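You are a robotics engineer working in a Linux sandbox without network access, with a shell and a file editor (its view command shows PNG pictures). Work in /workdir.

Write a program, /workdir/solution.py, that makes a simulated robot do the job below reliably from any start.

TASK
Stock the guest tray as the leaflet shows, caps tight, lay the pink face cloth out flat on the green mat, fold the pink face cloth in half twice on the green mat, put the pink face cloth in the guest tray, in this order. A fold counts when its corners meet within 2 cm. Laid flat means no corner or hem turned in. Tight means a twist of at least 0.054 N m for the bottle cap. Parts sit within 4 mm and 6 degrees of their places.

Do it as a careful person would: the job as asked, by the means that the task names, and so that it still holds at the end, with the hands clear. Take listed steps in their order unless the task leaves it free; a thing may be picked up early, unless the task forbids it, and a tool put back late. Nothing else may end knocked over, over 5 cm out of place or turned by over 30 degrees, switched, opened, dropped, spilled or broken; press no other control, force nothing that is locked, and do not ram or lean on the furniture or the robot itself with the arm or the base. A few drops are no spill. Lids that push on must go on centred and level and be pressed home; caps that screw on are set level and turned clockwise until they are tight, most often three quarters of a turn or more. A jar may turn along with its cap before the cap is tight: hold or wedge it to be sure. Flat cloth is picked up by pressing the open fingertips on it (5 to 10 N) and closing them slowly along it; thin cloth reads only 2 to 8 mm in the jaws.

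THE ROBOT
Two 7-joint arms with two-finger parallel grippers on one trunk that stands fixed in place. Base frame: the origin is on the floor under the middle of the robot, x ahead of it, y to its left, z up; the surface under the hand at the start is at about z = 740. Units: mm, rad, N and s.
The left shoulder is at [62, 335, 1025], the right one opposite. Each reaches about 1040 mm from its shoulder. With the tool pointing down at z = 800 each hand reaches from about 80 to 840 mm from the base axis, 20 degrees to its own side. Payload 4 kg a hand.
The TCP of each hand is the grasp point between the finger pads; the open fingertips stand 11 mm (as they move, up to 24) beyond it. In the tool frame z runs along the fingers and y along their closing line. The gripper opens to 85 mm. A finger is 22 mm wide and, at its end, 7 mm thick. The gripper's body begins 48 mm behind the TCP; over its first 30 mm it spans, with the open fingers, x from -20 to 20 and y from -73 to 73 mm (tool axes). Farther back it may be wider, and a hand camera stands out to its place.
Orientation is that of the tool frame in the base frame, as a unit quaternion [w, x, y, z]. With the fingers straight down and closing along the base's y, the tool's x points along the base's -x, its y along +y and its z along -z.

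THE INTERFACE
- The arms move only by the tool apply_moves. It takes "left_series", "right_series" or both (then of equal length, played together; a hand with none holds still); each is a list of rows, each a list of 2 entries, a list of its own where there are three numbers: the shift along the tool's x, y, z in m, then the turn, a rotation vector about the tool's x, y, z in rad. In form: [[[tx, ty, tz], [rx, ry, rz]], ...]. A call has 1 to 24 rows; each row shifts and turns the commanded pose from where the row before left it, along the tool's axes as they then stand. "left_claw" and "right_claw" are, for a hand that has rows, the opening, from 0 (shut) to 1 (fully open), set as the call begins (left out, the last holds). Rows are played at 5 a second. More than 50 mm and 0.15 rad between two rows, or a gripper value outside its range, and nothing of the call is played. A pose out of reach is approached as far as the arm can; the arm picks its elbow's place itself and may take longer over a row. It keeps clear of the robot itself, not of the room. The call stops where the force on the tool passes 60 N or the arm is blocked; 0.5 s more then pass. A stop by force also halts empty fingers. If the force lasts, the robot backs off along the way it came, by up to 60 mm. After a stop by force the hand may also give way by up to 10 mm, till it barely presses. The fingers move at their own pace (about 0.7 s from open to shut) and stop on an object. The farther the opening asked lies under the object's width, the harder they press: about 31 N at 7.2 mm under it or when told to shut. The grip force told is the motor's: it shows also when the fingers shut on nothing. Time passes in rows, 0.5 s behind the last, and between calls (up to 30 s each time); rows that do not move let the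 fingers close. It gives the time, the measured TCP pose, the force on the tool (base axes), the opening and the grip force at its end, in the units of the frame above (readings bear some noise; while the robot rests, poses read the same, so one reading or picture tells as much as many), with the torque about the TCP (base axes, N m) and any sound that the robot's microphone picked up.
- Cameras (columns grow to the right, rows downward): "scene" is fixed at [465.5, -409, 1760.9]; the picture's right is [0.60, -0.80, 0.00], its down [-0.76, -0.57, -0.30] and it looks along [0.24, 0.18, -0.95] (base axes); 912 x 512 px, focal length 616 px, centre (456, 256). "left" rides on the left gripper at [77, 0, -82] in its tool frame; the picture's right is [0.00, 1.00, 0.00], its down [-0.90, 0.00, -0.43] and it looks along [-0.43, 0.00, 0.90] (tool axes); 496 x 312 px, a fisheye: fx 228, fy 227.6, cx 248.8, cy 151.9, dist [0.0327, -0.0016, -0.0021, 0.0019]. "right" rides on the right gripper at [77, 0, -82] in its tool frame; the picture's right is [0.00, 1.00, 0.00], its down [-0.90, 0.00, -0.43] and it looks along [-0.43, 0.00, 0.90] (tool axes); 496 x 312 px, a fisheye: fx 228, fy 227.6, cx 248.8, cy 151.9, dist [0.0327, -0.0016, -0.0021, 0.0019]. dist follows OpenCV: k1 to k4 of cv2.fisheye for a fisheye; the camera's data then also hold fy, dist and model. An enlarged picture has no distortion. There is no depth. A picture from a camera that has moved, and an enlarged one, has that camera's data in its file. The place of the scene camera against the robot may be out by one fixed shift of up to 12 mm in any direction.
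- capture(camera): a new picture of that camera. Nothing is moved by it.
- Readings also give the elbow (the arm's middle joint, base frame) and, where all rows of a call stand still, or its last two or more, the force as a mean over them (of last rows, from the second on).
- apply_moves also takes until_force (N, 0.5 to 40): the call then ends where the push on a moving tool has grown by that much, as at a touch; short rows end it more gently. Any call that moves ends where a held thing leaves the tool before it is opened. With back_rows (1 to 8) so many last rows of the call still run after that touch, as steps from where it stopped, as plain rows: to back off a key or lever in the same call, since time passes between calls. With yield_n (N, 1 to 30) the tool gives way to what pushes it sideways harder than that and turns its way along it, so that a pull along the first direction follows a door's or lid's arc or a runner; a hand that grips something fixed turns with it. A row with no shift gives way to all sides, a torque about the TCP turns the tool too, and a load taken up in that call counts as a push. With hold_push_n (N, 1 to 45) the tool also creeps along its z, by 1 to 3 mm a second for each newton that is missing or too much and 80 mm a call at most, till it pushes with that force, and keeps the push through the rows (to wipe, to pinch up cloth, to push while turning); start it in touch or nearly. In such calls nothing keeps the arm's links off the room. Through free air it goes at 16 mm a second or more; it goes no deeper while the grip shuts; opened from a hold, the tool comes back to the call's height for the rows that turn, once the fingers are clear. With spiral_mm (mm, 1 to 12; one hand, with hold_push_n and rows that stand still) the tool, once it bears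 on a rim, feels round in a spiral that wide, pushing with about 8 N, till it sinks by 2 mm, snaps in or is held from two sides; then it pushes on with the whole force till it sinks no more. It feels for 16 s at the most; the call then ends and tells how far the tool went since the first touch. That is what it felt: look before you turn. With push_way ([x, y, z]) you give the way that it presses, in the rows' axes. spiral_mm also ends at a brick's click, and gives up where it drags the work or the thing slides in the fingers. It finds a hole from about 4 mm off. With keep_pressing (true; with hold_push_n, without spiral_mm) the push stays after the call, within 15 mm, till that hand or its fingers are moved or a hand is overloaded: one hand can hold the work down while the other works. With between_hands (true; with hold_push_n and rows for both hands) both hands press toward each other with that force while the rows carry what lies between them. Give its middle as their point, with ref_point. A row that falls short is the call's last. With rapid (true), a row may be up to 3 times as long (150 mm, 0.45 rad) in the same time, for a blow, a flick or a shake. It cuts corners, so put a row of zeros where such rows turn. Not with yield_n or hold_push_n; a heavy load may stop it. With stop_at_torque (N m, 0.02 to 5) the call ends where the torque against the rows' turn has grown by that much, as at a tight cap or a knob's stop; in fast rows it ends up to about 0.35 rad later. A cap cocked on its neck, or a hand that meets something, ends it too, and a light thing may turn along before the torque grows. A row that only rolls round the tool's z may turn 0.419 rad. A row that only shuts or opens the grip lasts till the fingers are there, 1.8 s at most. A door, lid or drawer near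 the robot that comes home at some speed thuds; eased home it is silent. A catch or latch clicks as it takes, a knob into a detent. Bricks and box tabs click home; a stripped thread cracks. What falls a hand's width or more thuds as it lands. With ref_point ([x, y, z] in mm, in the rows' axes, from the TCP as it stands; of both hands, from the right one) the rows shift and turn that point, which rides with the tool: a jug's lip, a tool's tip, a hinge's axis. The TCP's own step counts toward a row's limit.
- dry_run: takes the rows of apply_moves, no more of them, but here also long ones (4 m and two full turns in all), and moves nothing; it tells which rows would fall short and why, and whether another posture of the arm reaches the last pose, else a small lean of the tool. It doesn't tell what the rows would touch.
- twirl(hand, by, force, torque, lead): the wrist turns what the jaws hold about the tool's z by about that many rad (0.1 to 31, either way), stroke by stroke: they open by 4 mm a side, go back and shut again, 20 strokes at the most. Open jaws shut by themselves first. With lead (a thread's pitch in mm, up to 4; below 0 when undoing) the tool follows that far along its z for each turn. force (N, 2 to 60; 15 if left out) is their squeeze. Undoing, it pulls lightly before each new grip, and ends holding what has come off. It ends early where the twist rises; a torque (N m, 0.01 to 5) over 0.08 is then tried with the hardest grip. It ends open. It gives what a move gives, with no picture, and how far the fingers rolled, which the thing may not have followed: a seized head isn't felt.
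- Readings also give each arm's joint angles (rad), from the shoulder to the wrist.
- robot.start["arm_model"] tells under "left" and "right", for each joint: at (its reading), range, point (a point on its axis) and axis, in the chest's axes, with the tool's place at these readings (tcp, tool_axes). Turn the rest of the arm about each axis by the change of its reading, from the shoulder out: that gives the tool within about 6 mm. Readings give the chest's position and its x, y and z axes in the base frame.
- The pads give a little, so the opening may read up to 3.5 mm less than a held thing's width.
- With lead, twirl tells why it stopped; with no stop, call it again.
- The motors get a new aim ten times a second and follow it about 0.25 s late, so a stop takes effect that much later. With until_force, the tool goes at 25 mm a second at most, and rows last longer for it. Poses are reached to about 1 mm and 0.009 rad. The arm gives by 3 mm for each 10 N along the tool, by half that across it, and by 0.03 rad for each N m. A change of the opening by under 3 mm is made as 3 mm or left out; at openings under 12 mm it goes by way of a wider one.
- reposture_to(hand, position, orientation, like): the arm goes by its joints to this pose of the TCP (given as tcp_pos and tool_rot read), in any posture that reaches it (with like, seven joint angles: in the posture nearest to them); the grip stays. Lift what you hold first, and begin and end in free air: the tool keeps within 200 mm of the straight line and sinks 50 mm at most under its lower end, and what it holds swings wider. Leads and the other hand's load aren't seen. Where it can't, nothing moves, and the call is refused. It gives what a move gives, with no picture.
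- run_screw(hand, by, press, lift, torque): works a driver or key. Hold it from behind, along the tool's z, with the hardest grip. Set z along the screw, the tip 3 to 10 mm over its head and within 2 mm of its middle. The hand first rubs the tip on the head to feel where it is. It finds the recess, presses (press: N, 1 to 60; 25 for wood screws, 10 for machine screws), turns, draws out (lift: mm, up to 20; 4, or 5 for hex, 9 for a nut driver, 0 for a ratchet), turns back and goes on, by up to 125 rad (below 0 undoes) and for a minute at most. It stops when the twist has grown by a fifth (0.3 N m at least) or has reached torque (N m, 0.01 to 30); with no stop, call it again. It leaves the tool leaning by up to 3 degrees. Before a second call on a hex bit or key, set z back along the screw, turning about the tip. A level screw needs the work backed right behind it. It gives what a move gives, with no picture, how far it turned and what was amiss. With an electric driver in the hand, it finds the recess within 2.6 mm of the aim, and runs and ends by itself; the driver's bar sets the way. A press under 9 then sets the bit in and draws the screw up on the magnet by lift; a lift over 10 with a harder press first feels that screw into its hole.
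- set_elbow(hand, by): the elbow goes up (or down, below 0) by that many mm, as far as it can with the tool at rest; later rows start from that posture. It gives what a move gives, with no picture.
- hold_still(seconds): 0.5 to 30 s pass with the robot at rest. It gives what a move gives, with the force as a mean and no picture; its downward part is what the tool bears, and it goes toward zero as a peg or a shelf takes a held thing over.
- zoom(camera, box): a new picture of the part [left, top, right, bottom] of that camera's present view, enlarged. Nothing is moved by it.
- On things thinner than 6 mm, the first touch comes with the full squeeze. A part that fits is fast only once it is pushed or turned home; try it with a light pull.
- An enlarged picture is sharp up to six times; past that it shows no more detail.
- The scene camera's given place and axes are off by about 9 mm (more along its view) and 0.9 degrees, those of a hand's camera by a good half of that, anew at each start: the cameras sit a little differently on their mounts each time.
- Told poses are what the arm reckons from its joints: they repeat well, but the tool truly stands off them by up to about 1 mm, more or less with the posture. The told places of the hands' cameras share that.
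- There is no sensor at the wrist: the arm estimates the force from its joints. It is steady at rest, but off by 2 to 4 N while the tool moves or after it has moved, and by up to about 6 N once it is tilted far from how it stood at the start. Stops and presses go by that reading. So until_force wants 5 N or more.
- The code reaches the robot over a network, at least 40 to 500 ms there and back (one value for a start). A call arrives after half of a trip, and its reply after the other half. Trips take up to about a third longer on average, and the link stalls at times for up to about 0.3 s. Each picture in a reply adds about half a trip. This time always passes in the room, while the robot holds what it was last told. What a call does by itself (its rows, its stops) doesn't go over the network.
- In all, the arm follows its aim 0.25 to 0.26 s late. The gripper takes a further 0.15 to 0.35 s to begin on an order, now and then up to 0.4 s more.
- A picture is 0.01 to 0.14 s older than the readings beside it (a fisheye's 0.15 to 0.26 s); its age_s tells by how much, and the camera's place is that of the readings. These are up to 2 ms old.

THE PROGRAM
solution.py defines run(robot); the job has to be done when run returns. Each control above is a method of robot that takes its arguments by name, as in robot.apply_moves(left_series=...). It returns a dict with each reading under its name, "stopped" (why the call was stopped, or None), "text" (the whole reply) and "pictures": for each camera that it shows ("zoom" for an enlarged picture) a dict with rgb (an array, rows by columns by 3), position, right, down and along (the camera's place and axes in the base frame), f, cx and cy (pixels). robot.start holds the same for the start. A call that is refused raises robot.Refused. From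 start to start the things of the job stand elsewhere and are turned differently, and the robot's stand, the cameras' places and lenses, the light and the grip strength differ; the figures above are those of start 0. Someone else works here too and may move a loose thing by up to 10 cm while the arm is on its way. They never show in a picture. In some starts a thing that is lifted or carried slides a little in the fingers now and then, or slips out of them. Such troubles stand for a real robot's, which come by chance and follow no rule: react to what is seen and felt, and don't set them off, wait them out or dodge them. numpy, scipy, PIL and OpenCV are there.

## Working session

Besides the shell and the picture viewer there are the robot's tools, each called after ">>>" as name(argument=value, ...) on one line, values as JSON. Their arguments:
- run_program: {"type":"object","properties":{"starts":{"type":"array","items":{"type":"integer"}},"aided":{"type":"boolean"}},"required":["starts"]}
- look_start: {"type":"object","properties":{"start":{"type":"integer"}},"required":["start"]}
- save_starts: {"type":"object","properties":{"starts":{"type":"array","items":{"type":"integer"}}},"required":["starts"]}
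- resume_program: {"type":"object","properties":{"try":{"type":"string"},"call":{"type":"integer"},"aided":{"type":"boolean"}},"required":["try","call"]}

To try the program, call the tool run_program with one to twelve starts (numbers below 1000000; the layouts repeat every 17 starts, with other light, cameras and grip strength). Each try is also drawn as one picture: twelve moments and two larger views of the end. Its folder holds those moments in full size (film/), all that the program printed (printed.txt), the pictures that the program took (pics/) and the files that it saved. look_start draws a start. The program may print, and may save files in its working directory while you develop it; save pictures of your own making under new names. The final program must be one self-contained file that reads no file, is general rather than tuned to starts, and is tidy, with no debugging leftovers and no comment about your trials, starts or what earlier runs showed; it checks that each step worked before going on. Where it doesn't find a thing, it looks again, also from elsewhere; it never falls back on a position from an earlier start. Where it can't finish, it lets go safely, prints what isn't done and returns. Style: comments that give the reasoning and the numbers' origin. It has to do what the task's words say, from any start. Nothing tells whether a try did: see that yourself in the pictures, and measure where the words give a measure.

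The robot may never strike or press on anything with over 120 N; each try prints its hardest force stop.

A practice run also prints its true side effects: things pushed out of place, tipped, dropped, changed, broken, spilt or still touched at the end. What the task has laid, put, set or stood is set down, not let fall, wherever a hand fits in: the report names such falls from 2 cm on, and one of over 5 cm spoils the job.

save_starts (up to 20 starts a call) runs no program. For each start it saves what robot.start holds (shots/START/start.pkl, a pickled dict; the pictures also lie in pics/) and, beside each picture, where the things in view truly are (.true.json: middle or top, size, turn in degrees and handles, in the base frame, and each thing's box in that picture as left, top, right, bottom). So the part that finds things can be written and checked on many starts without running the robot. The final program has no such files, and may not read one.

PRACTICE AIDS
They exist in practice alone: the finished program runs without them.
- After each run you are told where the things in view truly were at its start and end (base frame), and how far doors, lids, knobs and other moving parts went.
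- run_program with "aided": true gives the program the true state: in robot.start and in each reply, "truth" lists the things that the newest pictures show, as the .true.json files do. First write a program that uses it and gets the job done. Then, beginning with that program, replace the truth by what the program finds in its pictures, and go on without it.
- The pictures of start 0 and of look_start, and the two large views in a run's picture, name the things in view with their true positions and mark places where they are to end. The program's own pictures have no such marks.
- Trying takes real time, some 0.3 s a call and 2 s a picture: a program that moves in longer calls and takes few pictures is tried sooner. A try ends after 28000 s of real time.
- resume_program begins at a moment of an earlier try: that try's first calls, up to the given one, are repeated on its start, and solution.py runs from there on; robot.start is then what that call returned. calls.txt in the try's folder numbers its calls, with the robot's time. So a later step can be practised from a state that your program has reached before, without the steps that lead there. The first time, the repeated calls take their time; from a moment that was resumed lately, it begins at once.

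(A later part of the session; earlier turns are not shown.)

```bash
cd /workdir && cat dev/x.sh; cat dev/states.py | head -40; echo ---; cat dev/m9_dev.py | head -70; echo ---; sed -n 159,195p solution.py; sed -n 433,468p solution.py; sed -n 818,831p solution.py; sed -n 1610,1628p solution.py; tail -45 solution.py; for d in runs/080_start*; do stat -c '%y %n' $d | cut -c12-19,36-; done
```

```text
cd /workdir/dev; cat m1_motion.py m2_vision.py m2b_find.py m2c_shape.py m3_room.py m4_stock.py m5_cloth.py m6_run.py m9_dev.py states.py e1.py > ../solution.py; python3 -c "exec(open(\"../solution.py\").read())" && echo built
STATES=b'gASVnmQAAAAAAABdlCh9lCiMBHJvb22UfZQojAR3YWxslIwWbnVtcHkuX2NvcmUubXVsdGlhcnJheZSMDF9yZWNvbnN0cnVjdJSTlIwFbnVtcHmUjAduZGFycmF5lJOUSwCFlEMBYpSHlFKUKEsBSwKFlGgIjAVkdHlwZZSTlIwCZjiUiYiHlFKUKEsDjAE8lE5OTkr/////Sv////9LAHSUYolDEEVMlcQ334G/zcmZJbD/77+UdJRiaAWMBnNjYWxhcpSTlGgUQwiRxQiAo32CQJSGlFKUhpSMBWJyaW5rlGgHaApLAIWUaAyHlFKUKEsBSwKFlGgUiUMQiq/1l8D+779C3YkrC9+Rv5R0lGJoGmgUQwi2EK0duP1owJSGlFKUhpSMB2xlYWZsZXSUaAdoCksAhZRoDIeUUpQoSwFLAoWUaBSJQxBXbEs0V8vvP+9s78Ti+rw/lHSUYmgaaBRDCGifCaBe1olAlIaUUpRoGmgUQwgika/mdnB2QJSGlFKUh5SMA21hdJRdlChoB2gKSwCFlGgMh5RSlChLAUsChZRoFIlDEAAAAAAAAPA/B1wUMyamobyUdJRiaBpoFEMIAAAAAACgiUCUhpRSlIaUaAdoCksAhZRoDIeUUpQoSwFLAoWUaBSJQxAHXBQzJqaRPAAAAAAAAPA/lHSUYmgaaBRDCAYAAAAAAElAlIaUUpSGlGgHaApLAIWUaAyHlFKUKEsBSwKFlGgUiUMQAAAAAAAA8L8HXBQzJqahPJR0lGJoGmgUQwgAAAAAAMB8wJSGlFKUhpRoB2gKSwCFlGgMh5RSlChLAUsChZRoFIlDEAdcFDMmppG8AAAAAAAA8L+UdJRiaBpoFEMI//////9/cUCUhpRSlIaUZYwDYmVklGgHaApLAIWUaAyHlFKUKEsBSwKFlGgUiUMQAAAAAADog0ACAAAAAABcwJR0lGKMBGhlbXOUaAdoCksAhZRoDIeUUpQoSwFLAoWUaBSJQxAAAAAAAASEQPj/////fzpAlHSUYowEdHJheZSMAVSUaAdoCksAhZRoDIeUUpQoSwFLAoWUaBSJQxD7thA7uvN7QGeR5JXAcXbAlHSUYkdAYtqRTgwcd4eUjARoZWFwlGgHaApLAIWUaAyHlFKUKEsBS4tLAoaUaBSJQrAIAAAAAAAAAKSDQAIAAAAAoFnAAAAAAACEg0ACAAAAAGBZwAAAAAAAZINAAgAAAABgWcAAAAAAAESDQAIAAAAAYFnAAAAAAAAkg0ACAAAAAGBZwAAAAAAABINAAgAAAABgWcAAAAAAAOSCQAIAAAAAYFnAAAAAAADEgkACAAAAAGBZwAAAAAAApIJAAgAAAABgWcAAAAAAAISCQAIAAAAAYFnAAAAAAABkgkACAAAAAGBZwAAAAAAARIJAAgAAAABgWcAAAAAAACSCQAIAAAAAYFnAAAAAAAAEgkACAAAAAGBZwAAAAAAA5IFAAgAAAAAgWcAAAAAAAMSBQAIAAAAAIFnAAAAAAACkgUACAAAAACBZwAAAAAAAhIFAAgAAAAAgWcAAAAAAAGSBQAIAAAAAIFnAAAAAAABEgUACAAAAACBZwAAAAAAAJIFAAgAAAADgWMAAAAAAAASBQAIAAAAA4FjAAAAAAADkgEACAAAAAOBYwAAAAAAAxIBAAgAAAADgWMAAAAAAAKSAQAIAAAAA4FjAAAAAAACEgEACAAAAAOBYwAAAAAAAZIBAAgAAAACgWMAAAAAAAESAQAIAAA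AAoFjAAAAAAAAkgEACAAAAAGBYwAAAAAAADIBAAgAAAACgV8AAAAAAAASAQAIAAAAAoFbAAAAAAAAEgEACAAAAAKBVwAAAAAAABIBAAgAAAACgVMAAAAAAAASAQAIAAAAAoFPAAAAAAAAMgEACAAAAAKBSwAAAAAAADIBAAgAAAACgUcAAAAAAAAyAQAIAAAAAoFDAAAAAAAAUgEAEAAAAAEBPwAAAAAAAFIBABAAAAABATcAAAAAAABSAQAQAAAAAQEvAAAAAAAAUgEAEAAAAAEBJwAAAAAAAFIBABAAAAABAR8AAAAAAABSAQAQAAAAAQEXAAAAAAAAUgEAEAAAAAEBDwAAAAAAAFIBABAAAAABAQcAAAAAAABSAQAgAAAAAgD7AAAAAAAAUgEAIAAAAAIA6wAAAAAAAFIBACAAAAACANsAAAAAAABSAQAgAAAAAgDLAAAAAAAAUgEAQAAAAAAAtwAAAAAAADIBAEAAAAAAAJcAAAAAAABSAQCAAAAAAABrAAAAAAAAMgEBAAAAAAAAEwAAAAAAADIBAgP//////9z8AAAAAAAyAQOD//////xVAAAAAAAAMgEDw//////8iQAAAAAAADIBA8P//////KkAAAAAAAAyAQPj/////fzFAAAAAAAAEgED4/////381QAAAAAAABIBA+P////9/OUAAAAAAAASAQPj/////fz1AAAAAAAAEgED8/////79AQAAAAAAABIBA/P////+/QkAAAAAAACSAQPz/////v0NAAAAAAABEgED8/////79DQAAAAAAAZIBA/P////+/Q0AAAAAAAISAQPz/////v0NAAAAAAACkgED8/////79DQAAAAAAAxIBA/P////8/REAAAAAAAOSAQPz/////P0RAAAAAAAAEgUD8/////z9EQAAAAAAAJIFA/P////+/REAAAAAAAESBQPz/////v0RAAAAAAABkgUD8/////79EQAAAAAAAhIFA/P////8/RUAAAAAAAKSBQPz/////P0VAAAAAAADEgUD8/////z9FQAAAAAAA5IFA/P////8/RUAAAAAAAASCQPz/////v0VAAAAAAAAkgkD8/////79FQAAAAAAARIJA/P////+/RUAAAAAAAGSCQPz/////v0VAAAAAAACEgkD8/////79FQAAAAAAApIJA/P////+/RUAAAAAAAMSCQPz/////v0VAAAAAAADkgkD8/////79FQAAAAAAABINA/P////+/RUAAAAAAACSDQPz/////v0VAAAAAAABEg0D8/////z9FQAAAAAAAZINA/P////8/RUAAAAAAAISDQPz/////P0VAAAAAAACkg0D8/////z9FQAAAAAAAxINA/P////8/RUAAAAAAAOSDQPz/////P0VAAAAAAAAEhED8/////z9FQAAAAAAAJIRA/P////+/REAAAAAAAESEQPz/////v0RAAAAAAABkhED8/////z9EQAAAAAAAbIRA/P////8/QkAAAAAAAGyEQPz/////P0BAAAAAAABshED4/////388QAAAAAAAbIRA+P////9/OEAAAAAAAGyEQPj/////fzRAAAAAAABshED4/////38wQAAAAAAAbIRA8P//////KEAAAAAAAHSEQPD//////yBAAAAAAAB0hEDg//////8RQAAAAAAAdIRAAP7/////3z8AAAAAAHSEQEAAAAAAAAzAAAAAAAB0hEAgAAAAAAAewAAAAAAAdIRAEAAAAAAAJ8AAAAAAAHSEQBAAAAAAAC/AAAAAAAB0hEAIAAAAAIAzwAAAAAAAdIRACAAAAACAN8AAAAAAAHSEQAgAAAAAgDvAAAAAAABshEAIAAAAAIA/wAAAAAAAbIRABAAAAADAQcAAAAAAAGyEQAQAAAAAwEPAAAAAAABshEAEAAAAAMBFwAAAAAAAbIRABAAAAADAR8AAAAAAAGyEQAQAAAAAwEnAAAAAAABshEAEAAAAAMBLwAAAAAAAbIRABAAAAADATcAAAAAAAGyEQAQAAAAAwE/AAAAAAABshEACAAAAAOBQwAAAAAAAbIRAAgAAAADgUcAAAAAAAGyEQAIAAAAA4FLAAAAAAABshEACAAAAAOBTwAAAAAAAbIRAAgAAAADgVMAAAAAAAGyEQAIAAAAA4FXAAAAAAABshEACAAAAAOBWwAAAAAAAbIRAAgAAAADgV8AAAAAAAGSEQAIAAAAA4FjAAAAAAABMhEACAAAAAKBZwAAAAAAALIRAAgAAAACgWcAAAAAAAAyEQAIAAAAAoFnAAAAAAADsg0ACAAAAAKBZwAAAAAAAzINAAgAAAACgWcAAAAAAAKyDQAIAAAAAoFnAlHSUYowIc3RhbmRpbmeUXZR1jA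NmaXiUfZQojARsZWZ0lGgHaApLAIWUaAyHlFKUKEsBSwaFlGgUiUMwAAAAAAAAAAAAAAAAAAAAAAAAAAAAAAAAAAAAAAAAAAAAAAAAAAAAAAAAAAAAAAAAlHSUYowFcmlnaHSUaAdoCksAhZRoDIeUUpQoSwFLBoWUaBSJQzBxWGfz0VwDwLv/e9Qi1+Y/B910ZE+d2z+5QiplNvXZv7A2CnlDrNA/G7RNgdX0wD+UdJRidYwFY2xvY2uUR0CI2mZmZmZmjAdvdXRsaW5llGgHaApLAIWUaAyHlFKUKEsBS7pLAoaUaBSJQqALAAAAAAAAAKyDQBql5ZpAnFnAi+c9//zDg0B7Sy3//59ZwBfnPf/824NAAgAAAACgWcAX5z3//PODQAIAAAAAoFnAF+c9//wLhEACAAAAAKBZwBfnPf/8I4RAAgAAAACgWcDXszz//DuEQOMqf8/9n1nAdkibVKJThECBASC+golZwBMHaYzCYoRAxI7WcAD7WMCrRvJFZ2qEQHRWFQlHRVjAKfzY1f9rhEAa7EjCcoZXwAAAAAAAbIRA7rJOwnLGVsAAAAAAAGyEQO6yTsJyBlbAAAAAAABshEDusk7CckZVwAAAAAAAbIRA7rJOwnKGVMAAAAAAAGyEQO6yTsJyxlPAAAAAAABshEDusk7CcgZTwAAAAAAAbIRA7rJOwnJGUsAAAAAAAGyEQO6yTsJyhlHAAAAAAABshEDusk7CcsZQwAAAAAAAbIRA7rJOwnIGUMAAAAAAAGyEQNxlnYTljE7AAAAAAABshEDdZZ2E5QxNwAAAAAAAbIRA3GWdhOWMS8AAAAAAAGyEQNxlnYTlDErAAAAAAABshEDcZZ2E5YxIwAAAAAAAbIRA3GWdhOUMR8AAAAAAAGyEQNxlnYTljEXAAAAAAABshEDcZZ2E5QxEwAAAAAAAbIRA3GWdhOWMQsDpKNXlA2yEQCODlKXlDEHAJjVZcn9vhECF1oyARyg/wIgl8wb5c4RAVhWQD/A8PMAAAAAAAHSEQBCHUInwPDnAAAAAAAB0hEARh1CJ8Dw2wAAAAAAAdIRAEIdQifA8M8AAAAAAAHSEQBCHUInwPDDAAAAAAAB0hEAhDqES4XkqwAAAAAAAdIRAIA6hEuF5JMAAAAAAAHSEQEAcQiXC8xzAAAAAAAB0hEBAHEIlwvMQwAAAAAAAdIRAAHEIlQjP878AAAAAAHSEQACP92r3MPw/AAAAAAB0hEDA473aPQwTQNfWMrrZc4RAOTx3adcLH0CNkJXUHG6EQE3ttt4gTSVASC1rPQBshEBB0Xbt0z8rQAAAAAAAbIRAqL2Z9umfMEAAAAAAAGyEQKi9mfbpnzNAAAAAAABshECovZn26Z82QAAAAAAAbIRAqL2Z9umfOUAAAAAAAGyEQKi9mfbpnzxAAAAAAABshECovZn26Z8/QAAAAAAAbIRA1N5M+/RPQUA/7KJe52uEQOEWyJXtz0JAOb63sMBihEAq0wLewx9EQLz7yrrQTIRAFcNaXEW1REA5qrT/2TSEQGjgf4j/v0RAg8hPBNochEC/1SkmhsBEQAxf3POVBYRAcIlCDmkPRUD8AHMq8+2DQK6fCTjYP0VA1Hi1K/PVg0D8/////z9FQNR4tSvzvYNA/P////8/RUDUeLUr86WDQPz/////P0VA1Hi1K/ONg0D8/////z9FQNR4tSvzdYNA/P////8/RUCJYbYr812DQDmoBVEDQEVAvhBtiCFGg0DvEO+nN15FQF/uCDALL4NAVjqtSMm8RUCvJrZXDBeDQPz/////v0VArya2Vwz/gkD8/////79FQK8mtlcM54JA/P////+/RUCvJrZXDM+CQPz/////v0VArya2Vwy3gkD8/////79FQK8mtlcMn4JA/P////+/RUCvJrZXDIeCQPz/////v0VArya2VwxvgkD8/////79FQK8mtlcMV4JA/P////+/RUCvJrZXDD+CQPz/////v0VArya2VwwngkD8/////79FQJY351oMD4JAS9TouaG/RUBUYQdEoPeBQO59R+ucfUVAD3AKgSXggUBaCgmoT0BFQIrUtoMlyIFA/P////8/RUCK1LaDJbCBQPz/////P0VAIO8yhiWYgUBSKfKptT9FQHjiHGylgIFAo4EM6B8ERUCZJ1asPmmBQGJfEphjwERAZoK3rz5RgUD8/////79EQF7st68+OYFANDpeff6/REDjeHxjVSGBQGrRYnMurkRACAH+eVUKgUDaN4pVDkZEQEEwuNtX8oBA/P////8/REBBMLjbV9qAQPz/////P0RANF7K3FfCgEBj0wSK3T9EQMHkR7yvqoBAEomW4SURRECtlu0CcZOAQHEJJXiLwENAHN64B3F7gED8//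///79DQBzeuAdxY4BA/P////+/Q0Ac3rgHcUuAQPz/////v0NAl/O4B3EzgEAs0aCx/79DQDqH2IV6G4BAhBk9IWG1Q0AZTrCRbAiAQLITlJ//30JA5tLEoAMEgEBGhEx26W1BQAAAAAAABIBAiDZ4K9PbP0AAAAAAAASAQIg2eCvT2zxAAAAAAAAEgECINngr09s5QH+lhyhQBIBA2o/27xDcNkB6onLjmQqAQG3/TYoL+zNAJfQy3f8LgEA43nqr+P4wQAAAAAAADIBA0OMbV/H9K0AAAAAAAAyAQNDjG1fx/SVAAAAAAAAMgECgxzeu4vsfQAAAAAAADIBAoMc3ruL7E0AAAAAAAAyAQIAe37iK7/8/AAAAAAAMgECA4SBHdRDwv8l95v9ADIBASk9Nl1oDEMAw8lUyVBKAQKocT62fixvA8rCARpUQgEAwxwCbZKIjwOpZO33xDIBAlpLPwRl2KcBh75KJkxOAQK6O4YsSNS/AAAAAAAAUgEAYipMSM5oywAAAAAAAFIBAGIqTEjOaNcAAAAAAABSAQBiKkxIzmjjAAAAAAAAUgEAZipMSM5o7wAAAAAAAFIBAGIqTEjOaPsAAAAAAABSAQAzFSYkZzUDAAAAAAAAUgEAMxUmJGU1CwAAAAAAAFIBADMVJiRnNQ8AAAAAAABSAQAzFSYkZTUXAAAAAAAAUgEAMxUmJGc1GwAAAAAAAFIBADMVJiRlNSMAAAAAAABSAQA3FSYkZzUnAAAAAAAAUgEAMxUmJGU1LwAAAAAAAFIBADMVJiRnNTMAOvAnM/hOAQP0zyIAZTU7A0/rG3WERgEBTenncj8hPwIrAUjUNDIBA/Lz6YsSdUMAAAAAAAAyAQK5zn2TDXVHAAAAAAAAMgECuc59kwx1SwBPDfff2C4BAW6DVPMPdUsD36IIt0waAQAZdvmCQl1PAdcZf1gEEgECW3LsL+lRUwAAAAAAABIBA1gSaBPoUVcAAAAAAAASAQNYEmgT61FXA0ZYUOgAEgEA0D5IE+pRWwJwQ0VENBoBAWCs+NVhTV8A7YdcT5RGAQNQdKy7e91fAVtmc3MgmgED0oD87EFJYwGOuhKQrPoBAZ54Lnid6WMA14X0ae1WAQJGQ6wrDn1jAM+R5iG1tgEDU3cj7gqZYwKdA6cRkhIBAoOJUIWzcWMDmobnpYZyAQAMAAAAA4FjA5qG56WG0gEADAAAAAOBYwOahuelhzIBAAwAAAADgWMDmobnpYeSAQAMAAAAA4FjA5qG56WH8gEADAAAAAOBYwPP7H8BhFIFAhAeMBnXgWMCOBpJ4jyuBQFyzzgBdC1nAxBkwvkhDgUAjeFlP9x9ZwAv0uL1IW4FAAgAAAAAgWcAL9Li9SHOBQAIAAAAAIFnAC/S4vUiLgUACAAAAACBZwAv0uL1Io4FAAgAAAAAgWcAL9Li9SLuBQAIAAAAAIFnA4Nu3vUjTgUBSCBn/ASBZwIyrkYQR64FAGQBINW4xWcAoYcdDMAKCQJolHuXsXlnAMEa4kS8agkACAAAAAGBZwDBGuJEvMoJAAgAAAABgWcAwRriRL0qCQAIAAAAAYFnAMEa4kS9igkACAAAAAGBZwDBGuJEveoJAAgAAAABgWcAwRriRL5KCQAIAAAAAYFnAMEa4kS+qgkACAAAAAGBZwDBGuJEvwoJAAgAAAABgWcAwRriRL9qCQAIAAAAAYFnAMEa4kS/ygkACAAAAAGBZwDBGuJEvCoNAAgAAAABgWcAwRriRLyKDQAIAAAAAYFnAMEa4kS86g0ACAAAAAGBZwDBGuJEvUoNAAgAAAABgWcAwRriRL2qDQAIAAAAAYFnAQ1i3kS+Cg0CUYgiyAWBZwNaIjDsAmoNAX1q6MF1vWcCUdJRijAF6lEdAh4AAAAAAAIwEdmlld5R9lCiMCHBvc2l0aW9ulGgHaApLAIWUaAyHlFKUKEsBSwOFlGgUiUMYmpmZmZmFgEDNzMzMzER2wAAAAAAADpBAlHSUYowFcmlnaHSUaAdoCksAhZRoDIeUUpQoSwFLA4WUaBSJQxiBlUOLbOerv8HKoUW28++//Knx0k1icD+UdJRijARkb3dulGgHaApLAIWUaAyHlFKUKEsBSwOFlGgUiUMY7lpCPujZ7L/pJjEIrByqP7ByaJHtfNs/lHSUYowFYWxvbmeUaAdoCksAhZRoDIeUUpQoSwFLA4WUaBSJQxjb+X5qvHTbvzj4wmSqYJQ/LpCg+DHm7L+UdJRijAFmlEdAdPAAAAAAAIwCY3iUR0BvrMzMzMzNjAJjeZRHQHUrMzMzMzOMBWFnZV9zlEc/xwo9cKPXCowDcmdilE51dX2UKGgCfZQoaARoB2gKSwCFlGgMh5RSlChLAUsChZRoFIlDEBTdiSsL35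G/iq/1l8D+77+UdJRiaBpoFEMIMofYwkZKgkCUhpRSlIaUaB9oB2gKSwCFlGgMh5RSlChLAUsChZRoFIlDEIqv9ZfA/u+/Qt2JKwvfkb+UdJRiaBpoFEMIe1+HV5+SacCUhpRSlIaUaCpoB2gKSwCFlGgMh5RSlChLAUsChZRoFIlDEByri5gEpu8/dt1rNWvrwj+UdJRiaBpoFEMIpEYaOm5diUCUhpRSlGgaaBRDCKCzd0Y/E3ZAlIaUUpSHlGg4XZQoaAdoCksAhZRoDIeUUpQoSwFLAoWUaBSJQxDNyZklsP/vP6FLlcQ334E/lHSUYmgaaBRDCCp5S7MOnYlAlIaUUpSGlGgHaApLAIWUaAyHlFKUKEsBSwKFlGgUiUMQRUyVxDffgb/NyZklsP/vP5R0lGJoGmgUQwhXaCikPotGQJSGlFKUhpRoB2gKSwCFlGgMh5RSlChLAUsChZRoFIlDEM3JmSWw/++/oUuVxDffgb+UdJRiaBpoFEMIU/KWZh26fMCUhpRSlIaUaAdoCksAhZRoDIeUUpQoSwFLAoWUaBSJQxBFTJXEN9+BP83JmSWw/++/lHSUYmgaaBRDCPXyeiuYznFAlIaUUpSGlGVoYmgHaApLAIWUaAyHlFKUKEsBSwKFlGgUiUMQQjGWgAbtg0B8vB7niNZbwJR0lGJoaWgHaApLAIWUaAyHlFKUKEsBSwKFlGgUiUMQDT0L91r/g0DIrKhuVCw7QJR0lGJocGhxaAdoCksAhZRoDIeUUpQoSwFLAoWUaBSJQxC9gGsGvVV8QHSiNtYu/HrAlHSUYkdAaFOX/hKQZoeUaHloB2gKSwCFlGgMh5RSlChLAUuJSwKGlGgUiUKQCAAADT0L91rXg0DO1FXk6jRawA09C/dat4NAztRV5Or0WcANPQv3WpeDQM7UVeTq9FnADT0L91p3g0DO1FXk6rRZwA09C/daV4NAztRV5Oq0WcANPQv3WjeDQM7UVeTqtFnADT0L91oXg0DO1FXk6rRZwA09C/da94JAztRV5Op0WcANPQv3WteCQM7UVeTqdFnADT0L91q3gkDO1FXk6nRZwA09C/dal4JAztRV5Op0WcANPQv3WneCQM7UVeTqNFnADT0L91pXgkDO1FXk6jRZwA09C/daN4JAztRV5Oo0WcANPQv3WheCQM7UVeTqNFnADT0L91r3gUDO1FXk6vRYwA09C/da14FAztRV5Or0WMANPQv3WreBQM7UVeTq9FjADT0L91qXgUDO1FXk6rRYwA09C/dad4FAztRV5Oq0WMANPQv3WleBQM7UVeTqtFjADT0L91o3gUDO1FXk6rRYwA09C/daF4FAztRV5Op0WMANPQv3WveAQM7UVeTqdFjADT0L91rXgEDO1FXk6nRYwA09C/dat4BAztRV5Oo0WMANPQv3WpeAQM7UVeTqNFjADT0L91p3gEDO1FXk6jRYwA09C/daV4BAztRV5Or0V8ANPQv3WjeAQM7UVeTqtFfADT0L91oXgEDO1FXk6jRXwA09C/daD4BAztRV5Oo0VsANPQv3WheAQM7UVeTqNFXADT0L91oXgEDO1FXk6jRUwA09C/daH4BAztRV5Oo0U8ANPQv3Wh+AQM7UVeTqNFLADT0L91ofgEDO1FXk6jRRwA09C/daH4BAztRV5Oo0UMANPQv3Wh+AQJypq8jVaU7ADT0L91ongECcqavI1WlMwA09C/daJ4BAnKmryNVpSsANPQv3WieAQJypq8jVaUjADT0L91ongECcqavI1WlGwA09C/daJ4BAnKmryNVpRMANPQv3Wi+AQJypq8jVaULADT0L91ovgECcqavI1WlAwA09C/daL4BAOFNXkavTPMANPQv3Wi+AQDhTV5Gr0zjADT0L91ovgEA4U1eRq9M0wA09C/daL4BAOFNXkavTMMANPQv3WjeAQHCmriJXpynADT0L91o3gEBwpq4iV6chwA09C/daN4BA4ExdRa5OE8ANPQv3WjeAQABn6ipydeq/DT0L91o3gEBAZkV1o2IJQA09C/daN4BAILOiulGxHEANPQv3WjeAQJBZUd2oWCZADT0L91o3gECQWVHdqFguQA09C/daN4BAyKyoblQsM0ANPQv3WjeAQMisqG5ULDdADT0L91o3gEDIrKhuVCw7QA09C/daN4BAyKyoblQsP0ANPQv3Wj+AQGRWVDcqlkFADT0L91pHgEBkVlQ3KpZDQA09C/daZ4BAZFZUNyqWQ0ANPQv3WoeAQGRWVDcqlkNADT0L91qngEBkVlQ3KpZDQA09C/dax4BAZFZUNyqWQ0ANPQv3WueAQGRWVDcqFkRADT0L91oHgUBkVlQ3KhZEQA09C/daJ4FAZFZUNyoWREANPQv3WkeBQG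RWVDcqFkRADT0L91pngUBkVlQ3KhZEQA09C/dah4FAZFZUNyoWREANPQv3WqeBQGRWVDcqFkRADT0L91rHgUBkVlQ3KpZEQA09C/da54FAZFZUNyqWREANPQv3WgeCQGRWVDcqlkRADT0L91ongkBkVlQ3KpZEQA09C/daR4JAZFZUNyqWREANPQv3WmeCQGRWVDcqlkRADT0L91qHgkBkVlQ3KpZEQA09C/dap4JAZFZUNyoWRUANPQv3WseCQGRWVDcqlkRADT0L91rngkBkVlQ3KpZEQA09C/daB4NAZFZUNyqWREANPQv3WieDQGRWVDcqlkRADT0L91pHg0BkVlQ3KpZEQA09C/daZ4NAZFZUNyoWREANPQv3WoeDQGRWVDcqFkRADT0L91qng0BkVlQ3KhZEQA09C/dax4NAZFZUNyqWQ0ANPQv3WueDQGRWVDcqlkNADT0L91oHhEBkVlQ3KpZDQA09C/daJ4RAZFZUNyoWQ0ANPQv3WkeEQGRWVDcqFkNADT0L91pnhEBkVlQ3KpZCQA09C/dah4RAZFZUNyoWQkANPQv3Wo+EQGRWVDcqFkBADT0L91qPhEDIrKhuVCw8QA09C/dal4RAyKyoblQsOEANPQv3Wp+EQMisqG5ULDRADT0L91qXhEDIrKhuVCwwQA09C/dal4RAkFlR3ahYKEANPQv3WpeEQJBZUd2oWCBADT0L91qXhEAgs6K6UbEQQA09C/dal4RAAGRWVDcqxj8NPQv3Wo+EQMCZuopcnQ7ADT0L91qPhEDgTF1Frk4fwA09C/daj4RAcKauIlenJ8ANPQv3Wo+EQHCmriJXpy/ADT0L91qHhEA4U1eRq9MzwA09C/dah4RAOFNXkavTN8ANPQv3WoeEQDhTV5Gr0zvADT0L91qHhEA4U1eRq9M/wA09C/dah4RAnKmryNXpQcANPQv3Wn+EQJypq8jV6UPADT0L91p/hECcqavI1elFwA09C/daf4RAnKmryNXpR8ANPQv3Wn+EQJypq8jV6UnADT0L91p/hECcqavI1elLwA09C/dad4RAnKmryNXpTcANPQv3WneEQJypq8jV6U/ADT0L91p3hEDO1FXk6vRQwA09C/dad4RAztRV5Or0UcANPQv3WneEQM7UVeTq9FLADT0L91p3hEDO1FXk6vRTwA09C/dab4RAztRV5Or0VMANPQv3Wm+EQM7UVeTq9FXADT0L91pvhEDO1FXk6vRWwA09C/dab4RAztRV5Or0V8ANPQv3WmeEQM7UVeTq9FjADT0L91pfhEDO1FXk6vRZwA09C/daP4RAztRV5Oo0WsANPQv3Wh+EQM7UVeTqNFrADT0L91r/g0DO1FXk6jRawA09C/da34NAztRV5Oo0WsCUdJRiaIBdlHVogn2UKGiEaAdoCksAhZRoDIeUUpQoSwFLBoWUaBSJQzAAAAAAAAAAAAAAAAAAAAAAAAAAAAAAAAAAAAAAAAAAAAAAAAAAAAAAAAAAAAAAAACUdJRiaItoB2gKSwCFlGgMh5RSlChLAUsGhZRoFIlDMMsVdTOPbAVAm8qqB2lkCsD6sOW3P2j3v9y9NTpgFok/+9lABZ4Awz8ohotIewinP5R0lGJ1aJJHQIj0AAAAAABok2gHaApLAIWUaAyHlFKUKEsBS7hLAoaUaBSJQoALAAANPQv3Wt+DQOV5O38rMVrAmCRJ9lf3g0BHIIPj6jRawCQkSfZXD4RAztRV5Oo0WsAkJEn2VyeEQM7UVeTqNFrA5PBH9lc/hECv/9Sz6DRawEdPUB/wVoRA+lOGdD8dWsDUF3+0PWSEQN63V0mdgFnAN+Kt0V9nhEDQvUjZzcNYwIspxcnxa4RABM28cBoJWMDP0GVVV2+EQPJEbUWXTFfADT0L91pvhEDkYbNUl4xWwA09C/dab4RA5GGzVJfMVcBSYEEjW2+EQPVwuVSXDFXAaBr1rAFxhEAegp0/0E1UwKL9dp0Zd4RASa62dVSVU8AOPQv3WneEQLrQuLRg1VLADj0L91p3hEC60Li0YBVSwA49C/dad4RAutC4tGBVUcAOPQv3WneEQLrQuLRglVDADj0L91p3hEBzoXFpwapPwD/iHbqad4RAzKcBONkqTsAdV9FTrX2EQF6pwRvVuUzArsXSyVp/hEAvGnApVDxLwA09C/daf4RAHn98KVS8ScANPQv3Wn+EQB5/fClUPEjADT0L91p/hEAef3wpVLxGwA09C/daf4RAHH98KVQ8RcCIunyRi3+EQO61HG1lvEPAZ6I/M2uFhEDG1BOs6UpCwPawMMBah4RA7FN46ebNQMANPQv3WoeEQIy5DtPNmz7ADT0L91qHhECMuQ7TzZs7wA09C/dah4RAjLkO082bOMDSkttofI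eEQCWIb0TjmzXAr+2tEimNhEBRAMx4/LcywD6cjrZaj4RAqDYCpuZ9L8ANPQv3Wo+EQLnpSKbmfSnADT0L91qPhEC46Uim5n0jwA09C/daj4RAcdORTM37GsAbazpAbY+EQEkjLXXd9w3AevrXut+UhEB4zah1gDvrv4l07y1al4RAQgiqsTnvAEANPQv3WpeEQFA/F7OcdxRADT0L91qXhECwn4tZzjsgQA09C/dal4RAsJ+LWc47JkANPQv3WpeEQLCfi1nOOyxAmeLQzWOXhEDwXiWR5h0xQJV9lqJwnIRADl7JadUFNEArtdpCiJqEQAY8nF9V6zZAjEadyxGThEAHIVPJfsQ5QJEc+Htfj4RA3+mzipi0PEAdG7LRWo+EQIE7aT2YtD9ARq6Yj42NhEDfLDUq3FZBQJnE4eQ0fIRA+vOP32lLQkCfheXC82SEQA3h60lpmEJAxaojddlNhEA9qL0Dh/VCQGwzGHAMNoRAwrRuQycWQ0AF3Ge9GB6EQDw6uoOIIkNAYDNVsCIHhEDBCnoK3I5DQFezG5wl74NAZFZUNyqWQ0BXsxucJdeDQGRWVDcqlkNAE3getSW/g0CIVOjU7ZZDQMVgROH0p4NAOGBdDdzrQ0ARjojHPpCDQD7xLq0VFkRAMmEcyD54g0BkVlQ3KhZEQK6m7nJBYINA5FWN5uEcREBFXBPCRkmDQJqVl207h0RAk8Ic9Fcxg0ByK1EgKZZEQAwPHfRXGYNAZFZUNyqWREAMDx30VwGDQGRWVDcqlkRADA8d9FfpgkBkVlQ3KpZEQKvE/PdX0YJAPX08u5uWREANY28x/7mCQM5Y0xPW3kRAmLM2HXKigkCyQpZhGhFFQHXIe0Boi4JAmXAo6FitREBdnocwiXOCQCek/oEslkRAKD+IMIlbgkBkVlQ3KpZEQCg/iDCJQ4JAZFZUNyqWREAoP4gwiSuCQGRWVDcqlkRAKD+IMIkTgkBkVlQ3KpZEQCg/iDCJ+< truncated 15930 characters >++Ug2AoVAlTBlDkaOVcCjvvlINgKFQJUwZQ5GzlTAo775SDYChUCVMGUORg5UwBpts+q/AYVATLl9vl1OU8Dmal+29fqEQKQYcS+zllLAJaR+Uzb6hEBfLmluD9dRwKO++Ug2+oRAap9qbg8XUcBVSp+ENvqEQP3Lcm4PV1DAPGyU80b8hED24v/iWjFPwCPcVjkNAoVAqEOdmqO/TcCjvvlINgKFQH4c4JyxP0zAo775SDYChUCAHOCcsb9KwKO++Ug2AoVAgBzgnLE/ScCjvvlINgKFQIAc4Jyxv0fAo775SDYChUCAHOCcsT9GwKO++Ug2AoVAgBzgnLG/RMCjvvlINgKFQIAc4JyxP0PAqEf2FjYChUC90e2csb9BwMLF8L5nAIVAXg5Sc29CQMBYU+9YbvqEQPIZKuVfoj3AVS24fEz4hEBjL9va/6k6wM4t0/NH5YRAdjerwNI8OcBjWjyub82EQOArXGDkATnAVX83/mC2hECLS6TfOj44wI5GGZFinoRA9/D9fdg1OMAafUH3gIaEQNDCknIoCjjAODCJwXlvhEBZQsnzH0A3wDZhGb17V4RAwMQYsNw1N8A2YRm9ez+EQMDEGLDcNTfA63RSxnwnhEDLruxe/C83wGznCUFkEIRAFCwLl7N0NsATGhnplPiDQIFF0avjNTbAEQ8a6ZTgg0DAxBiw3DU2wM4lpImVyINAmqURc+ExNsAiCg+KdbGDQATDQan3fDXAr50ZFa6Zg0B53BPg5DU1wOy8GhWugYNAwMQYsNw1NcDsvBoVrmmDQMDEGLDcNTXA7LwaFa5Rg0DAxBiw3DU1wOy8GhWuOYNAwMQYsNw1NcDsvBoVriGDQMDEGLDcNTXA7LwaFa4Jg0DAxBiw3DU1wOy8GhWu8YJAwMQYsNw1NcDsvBoVrtmCQMDEGLDcNTXA7LwaFa7BgkDAxBiw3DU1wOy8GhWuqYJAwMQYsNw1NcDsvBoVrpGCQMDEGLDcNTXAYtEaFa55gkCg02tF3TU1wD3lUNK0YYJABQL7tsRINcARIPJEwEqCQITmIq+yIjbA/1QbQccygkCoPCkR3DU2wMZqG0HHGoJAwMQYsNw1NsDGahtBxwKCQMDEGLDcNTbAxmobQcfqgUDAxBiw3DU2wMZqG0HH0oFAwMQYsNw1NsDGahtBx7qBQMDEGLDcNTbAxmobQceigUDAxBiw3DU2wMZqG0HHioFAwMQYsNw1NsDGahtBx3KBQMDEGLDcNTbASwXGCspagUCvmexj3ic2wMhC943RQ4FA7DlFw0pRNcCb2Btt4CuBQNDjSoPeNTXAohgcbeATgUDAxBiw3DU1wC62F87i+4BAA/kf6PVBNcBpSC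Uy+uSAQL1EqQZzHDbA+gTd1pbPgEBj4geJpGs3wOwuBoERuYBALPme2BlROMDCtxcL3amAQGZRptH/XzrAFvU1/auigEDhP6imADs9wKK++Ug2ooBAWEqHPFEdQMCivvlINqKAQFhKhzxRnUHAor75SDaigEBYSoc8UR1DwM1sZLFBooBAt9S/BlCdRMBuLerGi6eAQPcDeTJuEEbA0BYg7zSqgEBW4VWGvotHwKS++Ug2qoBAqGx8fL4LScCkvvlINqqAQKhsfHy+i0rApL75SDaqgECobHx8vgtMwKS++Ug2qoBAqGx8fL6LTcCkvvlINqqAQKlsfHy+C0/ApL75SDaqgEBUNj4+30VQwKS++Ug2qoBAVDY+Pt8FUcCkvvlINqqAQFQ2Pj7fxVHApL75SDaqgEBUNj4+34VSwKS++Ug2qoBAVDY+Pt9FU8CkvvlINqqAQFQ2Pj7fBVTApL75SDaqgEBUNj4+38VUwKS++Ug2qoBAVDY+Pt+FVcCkvvlINqqAQFQ2Pj7fRVbApL75SDaqgEBUNj4+3wVXwKS++Ug2qoBAVTY+Pt/FV8CkvvlINqqAQFQ2Pj7fhVjApL75SDaqgEBUNj4+30VZwKS++Ug2qoBAVDY+Pt8FWsBl+PECLqqAQCL45hnfxVrAE6DV+kilgEDbeJDYDYBbwMb70+E4ooBAYTTN6BU9XMCivvlINqKAQIDHON4V/VzAor75SDaigECAxzjeFb1dwKK++Ug2ooBAgMc43hV9XsC2jfJBL6KAQNg7ib8VPV/ATvChKrGdgEC8b+SX5PdfwBeR1CA6moBACbw3RyZaYMAHI/OAMJqAQMW/lTImumDAikBuWhmWgEBOM5yr3RdhwKXaWj3+kYBAkbkQzbh1YcAwUpNr74uAQBidsbD90WHALf3edzaKgECWORxxWDFiwE7xPmA2ioBAxmoXcViRYsBB2TNYUIuAQAqFC7398GLADfj3Iv2UgEDPhh6jQUhjwLdb5mF8p4BAKssvVoOBY8AbbGGDub6AQPn+vISMl2PAMsrQ5zbWgEDMzKSbu6ZjwIM1LUC07YBAQcWdFOy1Y8D+Eyy2HQWBQFw+5lyjxmPA787ish0dgUCUM+T7u8ZjwOVhie0FNYFAv8LE0FPLY8BsXG3aBkyBQPBWADhA5WPAxpDihgRkgUCYGAOWu+ZjwMaQ4oYEfIFAmBgDlrvmY8BSS+KGBJSBQLXgW9W75mPALz+EpPSrgUDh731OS+pjwImrGxfuwoFAFrh7lQMFZMDq4uFa69qBQJgYA5a7BmTA6uLhWuvygUCYGAOWuwZkwNklbFrrCoJAGkxn5L8GZMAWsuzHpCKCQHkCCtcJEWTA7nxLWdI5gkBt+OSZgCZkwA814S7SUYJAmBgDlrsmZMBlEOAu0mmCQMv/9KC8JmTAiAacoJiBgkAGgT3rwC9kwAzM+ZW5mIJAk1lg90NGZMA0h+ACubCCQJgYA5a7RmTANIfgArnIgkCYGAOWu0ZkwDSH4AK54IJAmBgDlrtGZMDJjN8CufiCQOysbHq8RmTA0uOWV4cQg0AnrvZouE5kwCobqNKgJ4NAubrbVAdmZMBa2d/Wnz+DQJgYA5a7ZmTAWtnf1p9Xg0CYGAOWu2ZkwFrZ39afb4NAmBgDlrtmZMCS52LTn4eDQIWFkj7VZmTAy+MRhgOfg0AOyLcZA3hkwBqvP62GtoNAAXgKw6mGZMCAK9+qhs6DQJgYA5a7hmTAgCvfqobmg0CYGAOWu4ZkwAkwF6iG/oNAQjCQQtCGZMCoYvxd/hWEQCKHhlpilmTAQ3zTgW0thEDbktg3paZkwIi87HtTRYRAoW6M4Z6rZMCUdJRiaJpHQIeAAAAAAABom32UKIwIcG9zaXRpb26UaAdoCksAhZRoDIeUUpQoSwFLA4WUaBSJQxjNzMzMzLyDQDMzMzMza3fAmpmZmZkLkECUdJRijAVyaWdodJRoB2gKSwCFlGgMh5RSlChLAUsDhZRoFIlDGN9PjZduErO/RUdy+Q/p778TYcPTK2Vpv5R0lGKMBGRvd26UaAdoCksAhZRoDIeUUpQoSwFLA4WUaBSJQxjWxW00gLfsvxniWBe30bA/klz+Q/rt2z+UdJRijAVhbG9uZ5RoB2gKSwCFlGgMh5RSlChLAUsDhZRoFIlDGNejcD0K19u/UPwYc9cSoj8nwoanV8rsv5R0lGJouUdAdE5mZmZmZowCY3iUR0BwIzMzMzMzjAJjeZRHQHUEzMzMzM2MBWFnZV9zlEc/y4UeuFHrhWi9TnV1ZS4='
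---

# ---------------------------------------------------------------- development only
import time
T0 = time.time(); LIMIT = [2200]
def log(*a):
    def f(x):
        if isinstance(x, np.ndarray): return str(np.round(x, 1).tolist())
        if isinstance(x, float): return f'{x:.2f}'
        return str(x)
    open('log.txt', 'a').write(' '.join(f(x) for x in a) + '\n')
def trace(s, name, args):
    r = s.now
    if r['clock'] > LIMIT[0]: LIMIT[0] += 25; raise Trouble('time limit of development')
    extra = [l[:170] for l in r['text'].split('\n') if not l.startswith(('left_', 'right_', 'chest', 'clock', 'left joints', 'right joints', 'stops so far', 'hardest press'))]
    hs = [h for h in HANDS if h + '_series' in args or args.get('hand') == h] or ['right']
    opt = {k: v for k, v in args.items() if 'series' not in k and 'claw' not in k and k != 'hand'}
    for h in hs:
        open('trace.txt', 'a').write(f"[{time.time()-T0:.0f}/{r['clock']}] {name[:5]} {h[0]} {np.round(s.measured(h),1).tolist()} F {r[h+'_force']} Tz {r[h+'_torque'][2]} w {r[h+'_gripper_width']} {r[h+'_grip_force']} E {np.round(r[h+'_elbow']).astype(int).tolist()} {opt or ''} {extra if extra and h==hs[0] else ''}\n")
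    if extra: log('  !', r['clock'], extra)
def truth(r, name):
    return [t for t in r.get('truth', []) if t['name'] == name]
_sc = []
def peek(robot, p=(630, -115, 760), half=220, tag=''):
    if not _sc: _sc.append(robot.start.get('pictures', {}).get('scene') or robot.capture(camera='scene')['pictures']['scene'])
    c = _sc[0]
    d = np.array(p, float) - c['position']; z = d @ c['along']
    u = c['cx'] + c['f'] * (d @ c['right']) / z; v = c['cy'] + c['f'] * (d @ c['down']) / z; k = c['f'] * half / z
    r = robot.zoom(camera='scene', box=[int(max(0, u - k)), int(max(0, v - k * .8)), int(min(912, u + k)), int(min(512, v + k * .8))])
    for t in truth(r, 'pink face cloth'):
        log('cloth', tag, t['own_corners'], t['top_z'], t['lies_open'])
        return np.array(t['own_corners'])
TRUTH = {}
CLOTH = []
def note_truth(r):
    TRUTH.clear()
    for t in r.get('truth', []): TRUTH.setdefault(t['name'], []).append(t)
    for t in truth(r, 'pink face cloth') if CLOTH else []: log('  true', t['own_corners'], t['top_z'], t['lies_open'])
_n = [0]
def draw(plan, tag, lines=(), dots=(), text=''):
    k = max(1, int(round(480 / plan.rgb.shape[0])))
    im = np.clip(plan.rgb * (130 / max(30, plan.grey[plan.seen].mean() if plan.seen.any() else 30)), 0, 255).astype(np.uint8)
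    im = cv2.resize(im, None, fx=k, fy=k)
    px = lambda p: np.round((plan.index(p) + .5) * k - .5).astype(np.int32)
    cols = [(0, 255, 255), (255, 255, 0), (255, 0, 0), (0, 0, 255)]
    for i, l in enumerate(lines): cv2.polylines(im, [px(np.array(l))], True, cols[i % 4], 1)
    for i, ds in enumerate(dots):
        for d in ds: cv2.circle(im, tuple(px(d[:2]).tolist()), 4 + 2 * i, cols[(i + 1) % 4], 1)
    im = np.ascontiguousarray(im.transpose(1, 0, 2)[::-1, ::-1])
    _n[0] += 1
    cv2.putText(im, f'{_n[0]} {tag} {text}', (3, 26), 0, .45, (255, 255, 255), 1)
    cv2.imwrite(f'v{_n[0]:03d}_{tag}.png', im[..., ::-1])
def true_corners():
    return np.array(TRUTH['pink face cloth'][0]['own_corners']) if 'pink face cloth' in TRUTH else np.zeros((4, 3))
def keep(shape, tag='k'):
    import pickle
    pickle.dump((dict(shape.plan.view.picture), shape.plan.view.place, shape.plan.view.axes, shape.plan.origin, shape.plan.rgb.shape, shape.plan.z, true_corners()), open(f'{tag}{_n[0]:03d}.pkl', 'wb'))
def spy(w):
    if 'truth' not in w.arms.now and 'truth' not in w.arms.robot.start: return np.zeros((4, 3))
    if not _sc: _sc.append(w.arms.robot.capture(camera='scene')['pictures']['scene'])
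    c = _sc[0]
    d = np.array((*w.room.bed, 760), float) - c['position']; z = d @ c['along']
    u = c['cx'] + c['f'] * (d @ c['right']) / z; v = c['cy'] + c['f'] * (d @ c['down']) / z; k = c['f'] * 230 / z
    note_truth(w.arms.robot.zoom(camera='scene', box=[int(max(0, u - k)), int(max(0, v - k * .9)), int(min(912, u + k)), int(min(512, v + k * .9))]))
    return true_corners()
def show(w, shape):
    c = true_corners()
    hems = shape.hems()
    draw(shape.plan, 'cloth', [shape.outline] + [[a.xy, b.xy] for _, a, b in hems[:1]], [[k.xy for k in shape.corners()], c], ' '.join(f'{h[0]:.2f}' for h in hems[:4])); keep(shape)
    if c.any():
        c = c[np.argsort(c[:, 2])]; d = np.linalg.norm(c[:, None, :2] - c[:, :2], axis=2)
---
class Arms:
    """Plays absolute poses as the relative rows that apply_moves takes."""

    ROW_TIME, ROW_SHIFT, ROW_TURN, ROWS = 0.2, 48.0, 0.145, 24   # just inside the limits

    def __init__(self, robot):
        self.robot = robot
        self.now = robot.start
        self.aim = {h: pose((0, 0), 0, self.wrist_yaw(h)) for h in HANDS}
        self.aim = {h: self.measured(h) for h in HANDS}
        self.adrift = set()     # hands whose commanded pose is only roughly known after a contact
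        self.wall = (way(-90), 590.0)   # normal and offset; taken to be close until it is seen
        self.topped = None      # where the right elbow was when it was last raised

    def wrist_yaw(self, hand):
        """The yaw to within a fraction of a turn, from the last joint, to fix its winding."""
        last = np.degrees(self.now[hand + '_joint angles'][6])
        return arm_heading(hand, self.now[hand + '_tcp_pos']) + (last if hand == 'right' else -last)

    def measured(self, hand):
        w, x, y, z = self.now[hand + '_tool_rot']
        return pose_of(np.array(self.now[hand + '_tcp_pos'], float),
                       Rotation.from_quat([x, y, z, w]).as_matrix(), self.aim[hand][3])

    def width(self, hand):
        return self.now[hand + '_gripper_width']

    def force(self, hand):
        return np.array(self.now.get(hand + '_mean force', self.now[hand + '_force']), float)

    def call(self, name, **args):
        self.now = getattr(self.robot, name)(**args)
        return self.now

    def resync(self, hand):
        self.aim[hand] = self.measured(hand)

class Eyes:
    """Takes pictures, and keeps each camera's mounting error and the gains that undo a colour cast."""

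    def __init__(self, arms):
        self.arms = arms
        self.fix = {camera: np.zeros(6) for camera in HANDS}
        self.gains = np.ones(3)
        self.models = {}

    def view(self, camera, picture):
        return View(picture, self.fix[camera], self.gains)

    def capture(self, camera):
        reply = self.arms.robot.capture(camera=camera)
        self.models[camera] = reply['pictures'][camera]
        return self.view(camera, self.models[camera])

    def lens(self, camera):
        """The camera's whole view as it now stands, for aiming an enlargement; no picture."""
        if camera not in self.models:
            return self.capture(camera)
        p = self.arms.measured(camera)
        own = axes(p) @ np.array([[0, -0.902, -0.431], [1, 0, 0], [0, -0.431, 0.902]])
        return View(dict(self.models[camera], position=tcp(p) + axes(p) @ CAMERA_AT,
                         right=own[:, 0], down=own[:, 1], along=own[:, 2]), self.fix[camera])

    def close_up(self, camera, middle, half, z):
        """An enlarged picture that takes in the disc of this radius."""
        lens = self.lens(camera)
        ring = lens.pixel(at_level(middle[:2] + half * way(np.arange(0, 360, 15)).T, z))
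        size = lens.rgb.shape[1::-1]
        low = np.clip(ring.min(0), 0, np.subtract(size, 24))
        high = np.clip(ring.max(0), low + 24, size)
        reply = self.arms.robot.zoom(camera=camera, box=[int(v) for v in (*low, *high)])
        return self.view(camera, reply['pictures']['zoom'])

class Room:
    """What stands round the work, and how far a hand keeps from it."""

    def __init__(self):
        self.wall = None        # (normal into the side wall, offset)
        self.brink = None       # the same for the counter's near edge
        self.leaflet = None     # (normal into it, offset, how far its foot reaches to the right)
        self.mat = None         # four (normal, offset): far, left, near and right side
        self.bed = None         # where the flat cloth's middle is to lie
        self.hems = None        # where the folded cloth's corners are to lie
        self.tray = None
        self.heap = None        # the cloth's outline
        self.standing = []      # (xy, radius, top) of the tray's parts

            # While the thread runs, a stroke takes the cap down by 2.3.
            if sunk and not tight and state is not None and state[1] > top - 1.2:
                tight = self.wring(*state[:2])
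                state = self.inspect(kind, state[0])
        if sunk and not tight:
            raise Trouble(f'the cap of the {kind} is on, but not known to be tight')
        return sunk

    def stock(self):
        for kind in BOTTLES:
            if kind not in self.seated:
                self.seat(kind)
        for kind in BOTTLES:
            if kind not in self.capped:
                self.cap(kind)
        self.seat('soap')
        self.square_soap()
        self.done.add('stock')

                self.overview()
                shape = self.see(self.room.tray.at(INSIDE), 180.0, 360.0, FLOOR + 12)
                if self.is_stowed(shape):
                    self.done.add('stow')
                    return
            stage = next((s for s in (stage + 1, stage) if s < 3 and self.is_at(shape, s)), None)
        raise Trouble('the cloth does not stay neat')


# ---------------------------------------------------------------- the job

STEPS = {'stock': 'stocking the tray', 'flat': 'laying the cloth flat',
         'fold': 'folding the cloth', 'stow': 'putting the cloth in the tray'}


def let_go_safely(worker):
    """Lowers whatever a hand still holds till it bears, opens, and lifts the hand clear."""
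    arms = worker.arms
    for hand in HANDS:
        arms.resync(hand)
        if arms.now[hand + '_grip_force'] > 5 and arms.width(hand) > 0.5:
            arms.go(hand, shifted(arms.aim[hand], z=TABLE + 10 - arms.aim[hand][2]), 25, until_force=6)
        arms.stay([hand], 3, opening=arms.width(hand) + 15)
        arms.go(hand, leaned(hand, shifted(arms.aim[hand], z=max(Worker.OVER + 40 - arms.aim[hand][2], 0))), 100)


def run(robot):
    worker = Folder(robot)
    try:
        worker.survey()
        worker.stock()
        try:
            worker.do_cloth()
        except (Trouble, robot.Refused) as trouble:
            # The work on the cloth can begin anew from however it lies.
            print(f'Starting again on the cloth: {trouble}.')
            let_go_safely(worker)
            worker.do_cloth()
        worker.check_stock()
        worker.park('right')
        print('Done.')
    except (Trouble, robot.Refused) as trouble:
        undone = [text for step, text in STEPS.items() if step not in worker.done]
        print(f'Stopped: {trouble}. Not done: {", ".join(undone) or "the last check"}.')
        let_go_safely(worker)
22:39:09 runs/080_start5100
22:21:49 runs/080_start5101
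22:23:23 runs/080_start5103
22:20:56 runs/080_start5104
22:24:24 runs/080_start5105
22:19:12 runs/080_start5106
21:57:44 runs/080_start5107
22:21:35 runs/080_start5108
22:25:53 runs/080_start5110
22:26:58 runs/080_start5112
22:19:02 runs/080_start5115
23:17:03 runs/080_start5116
```

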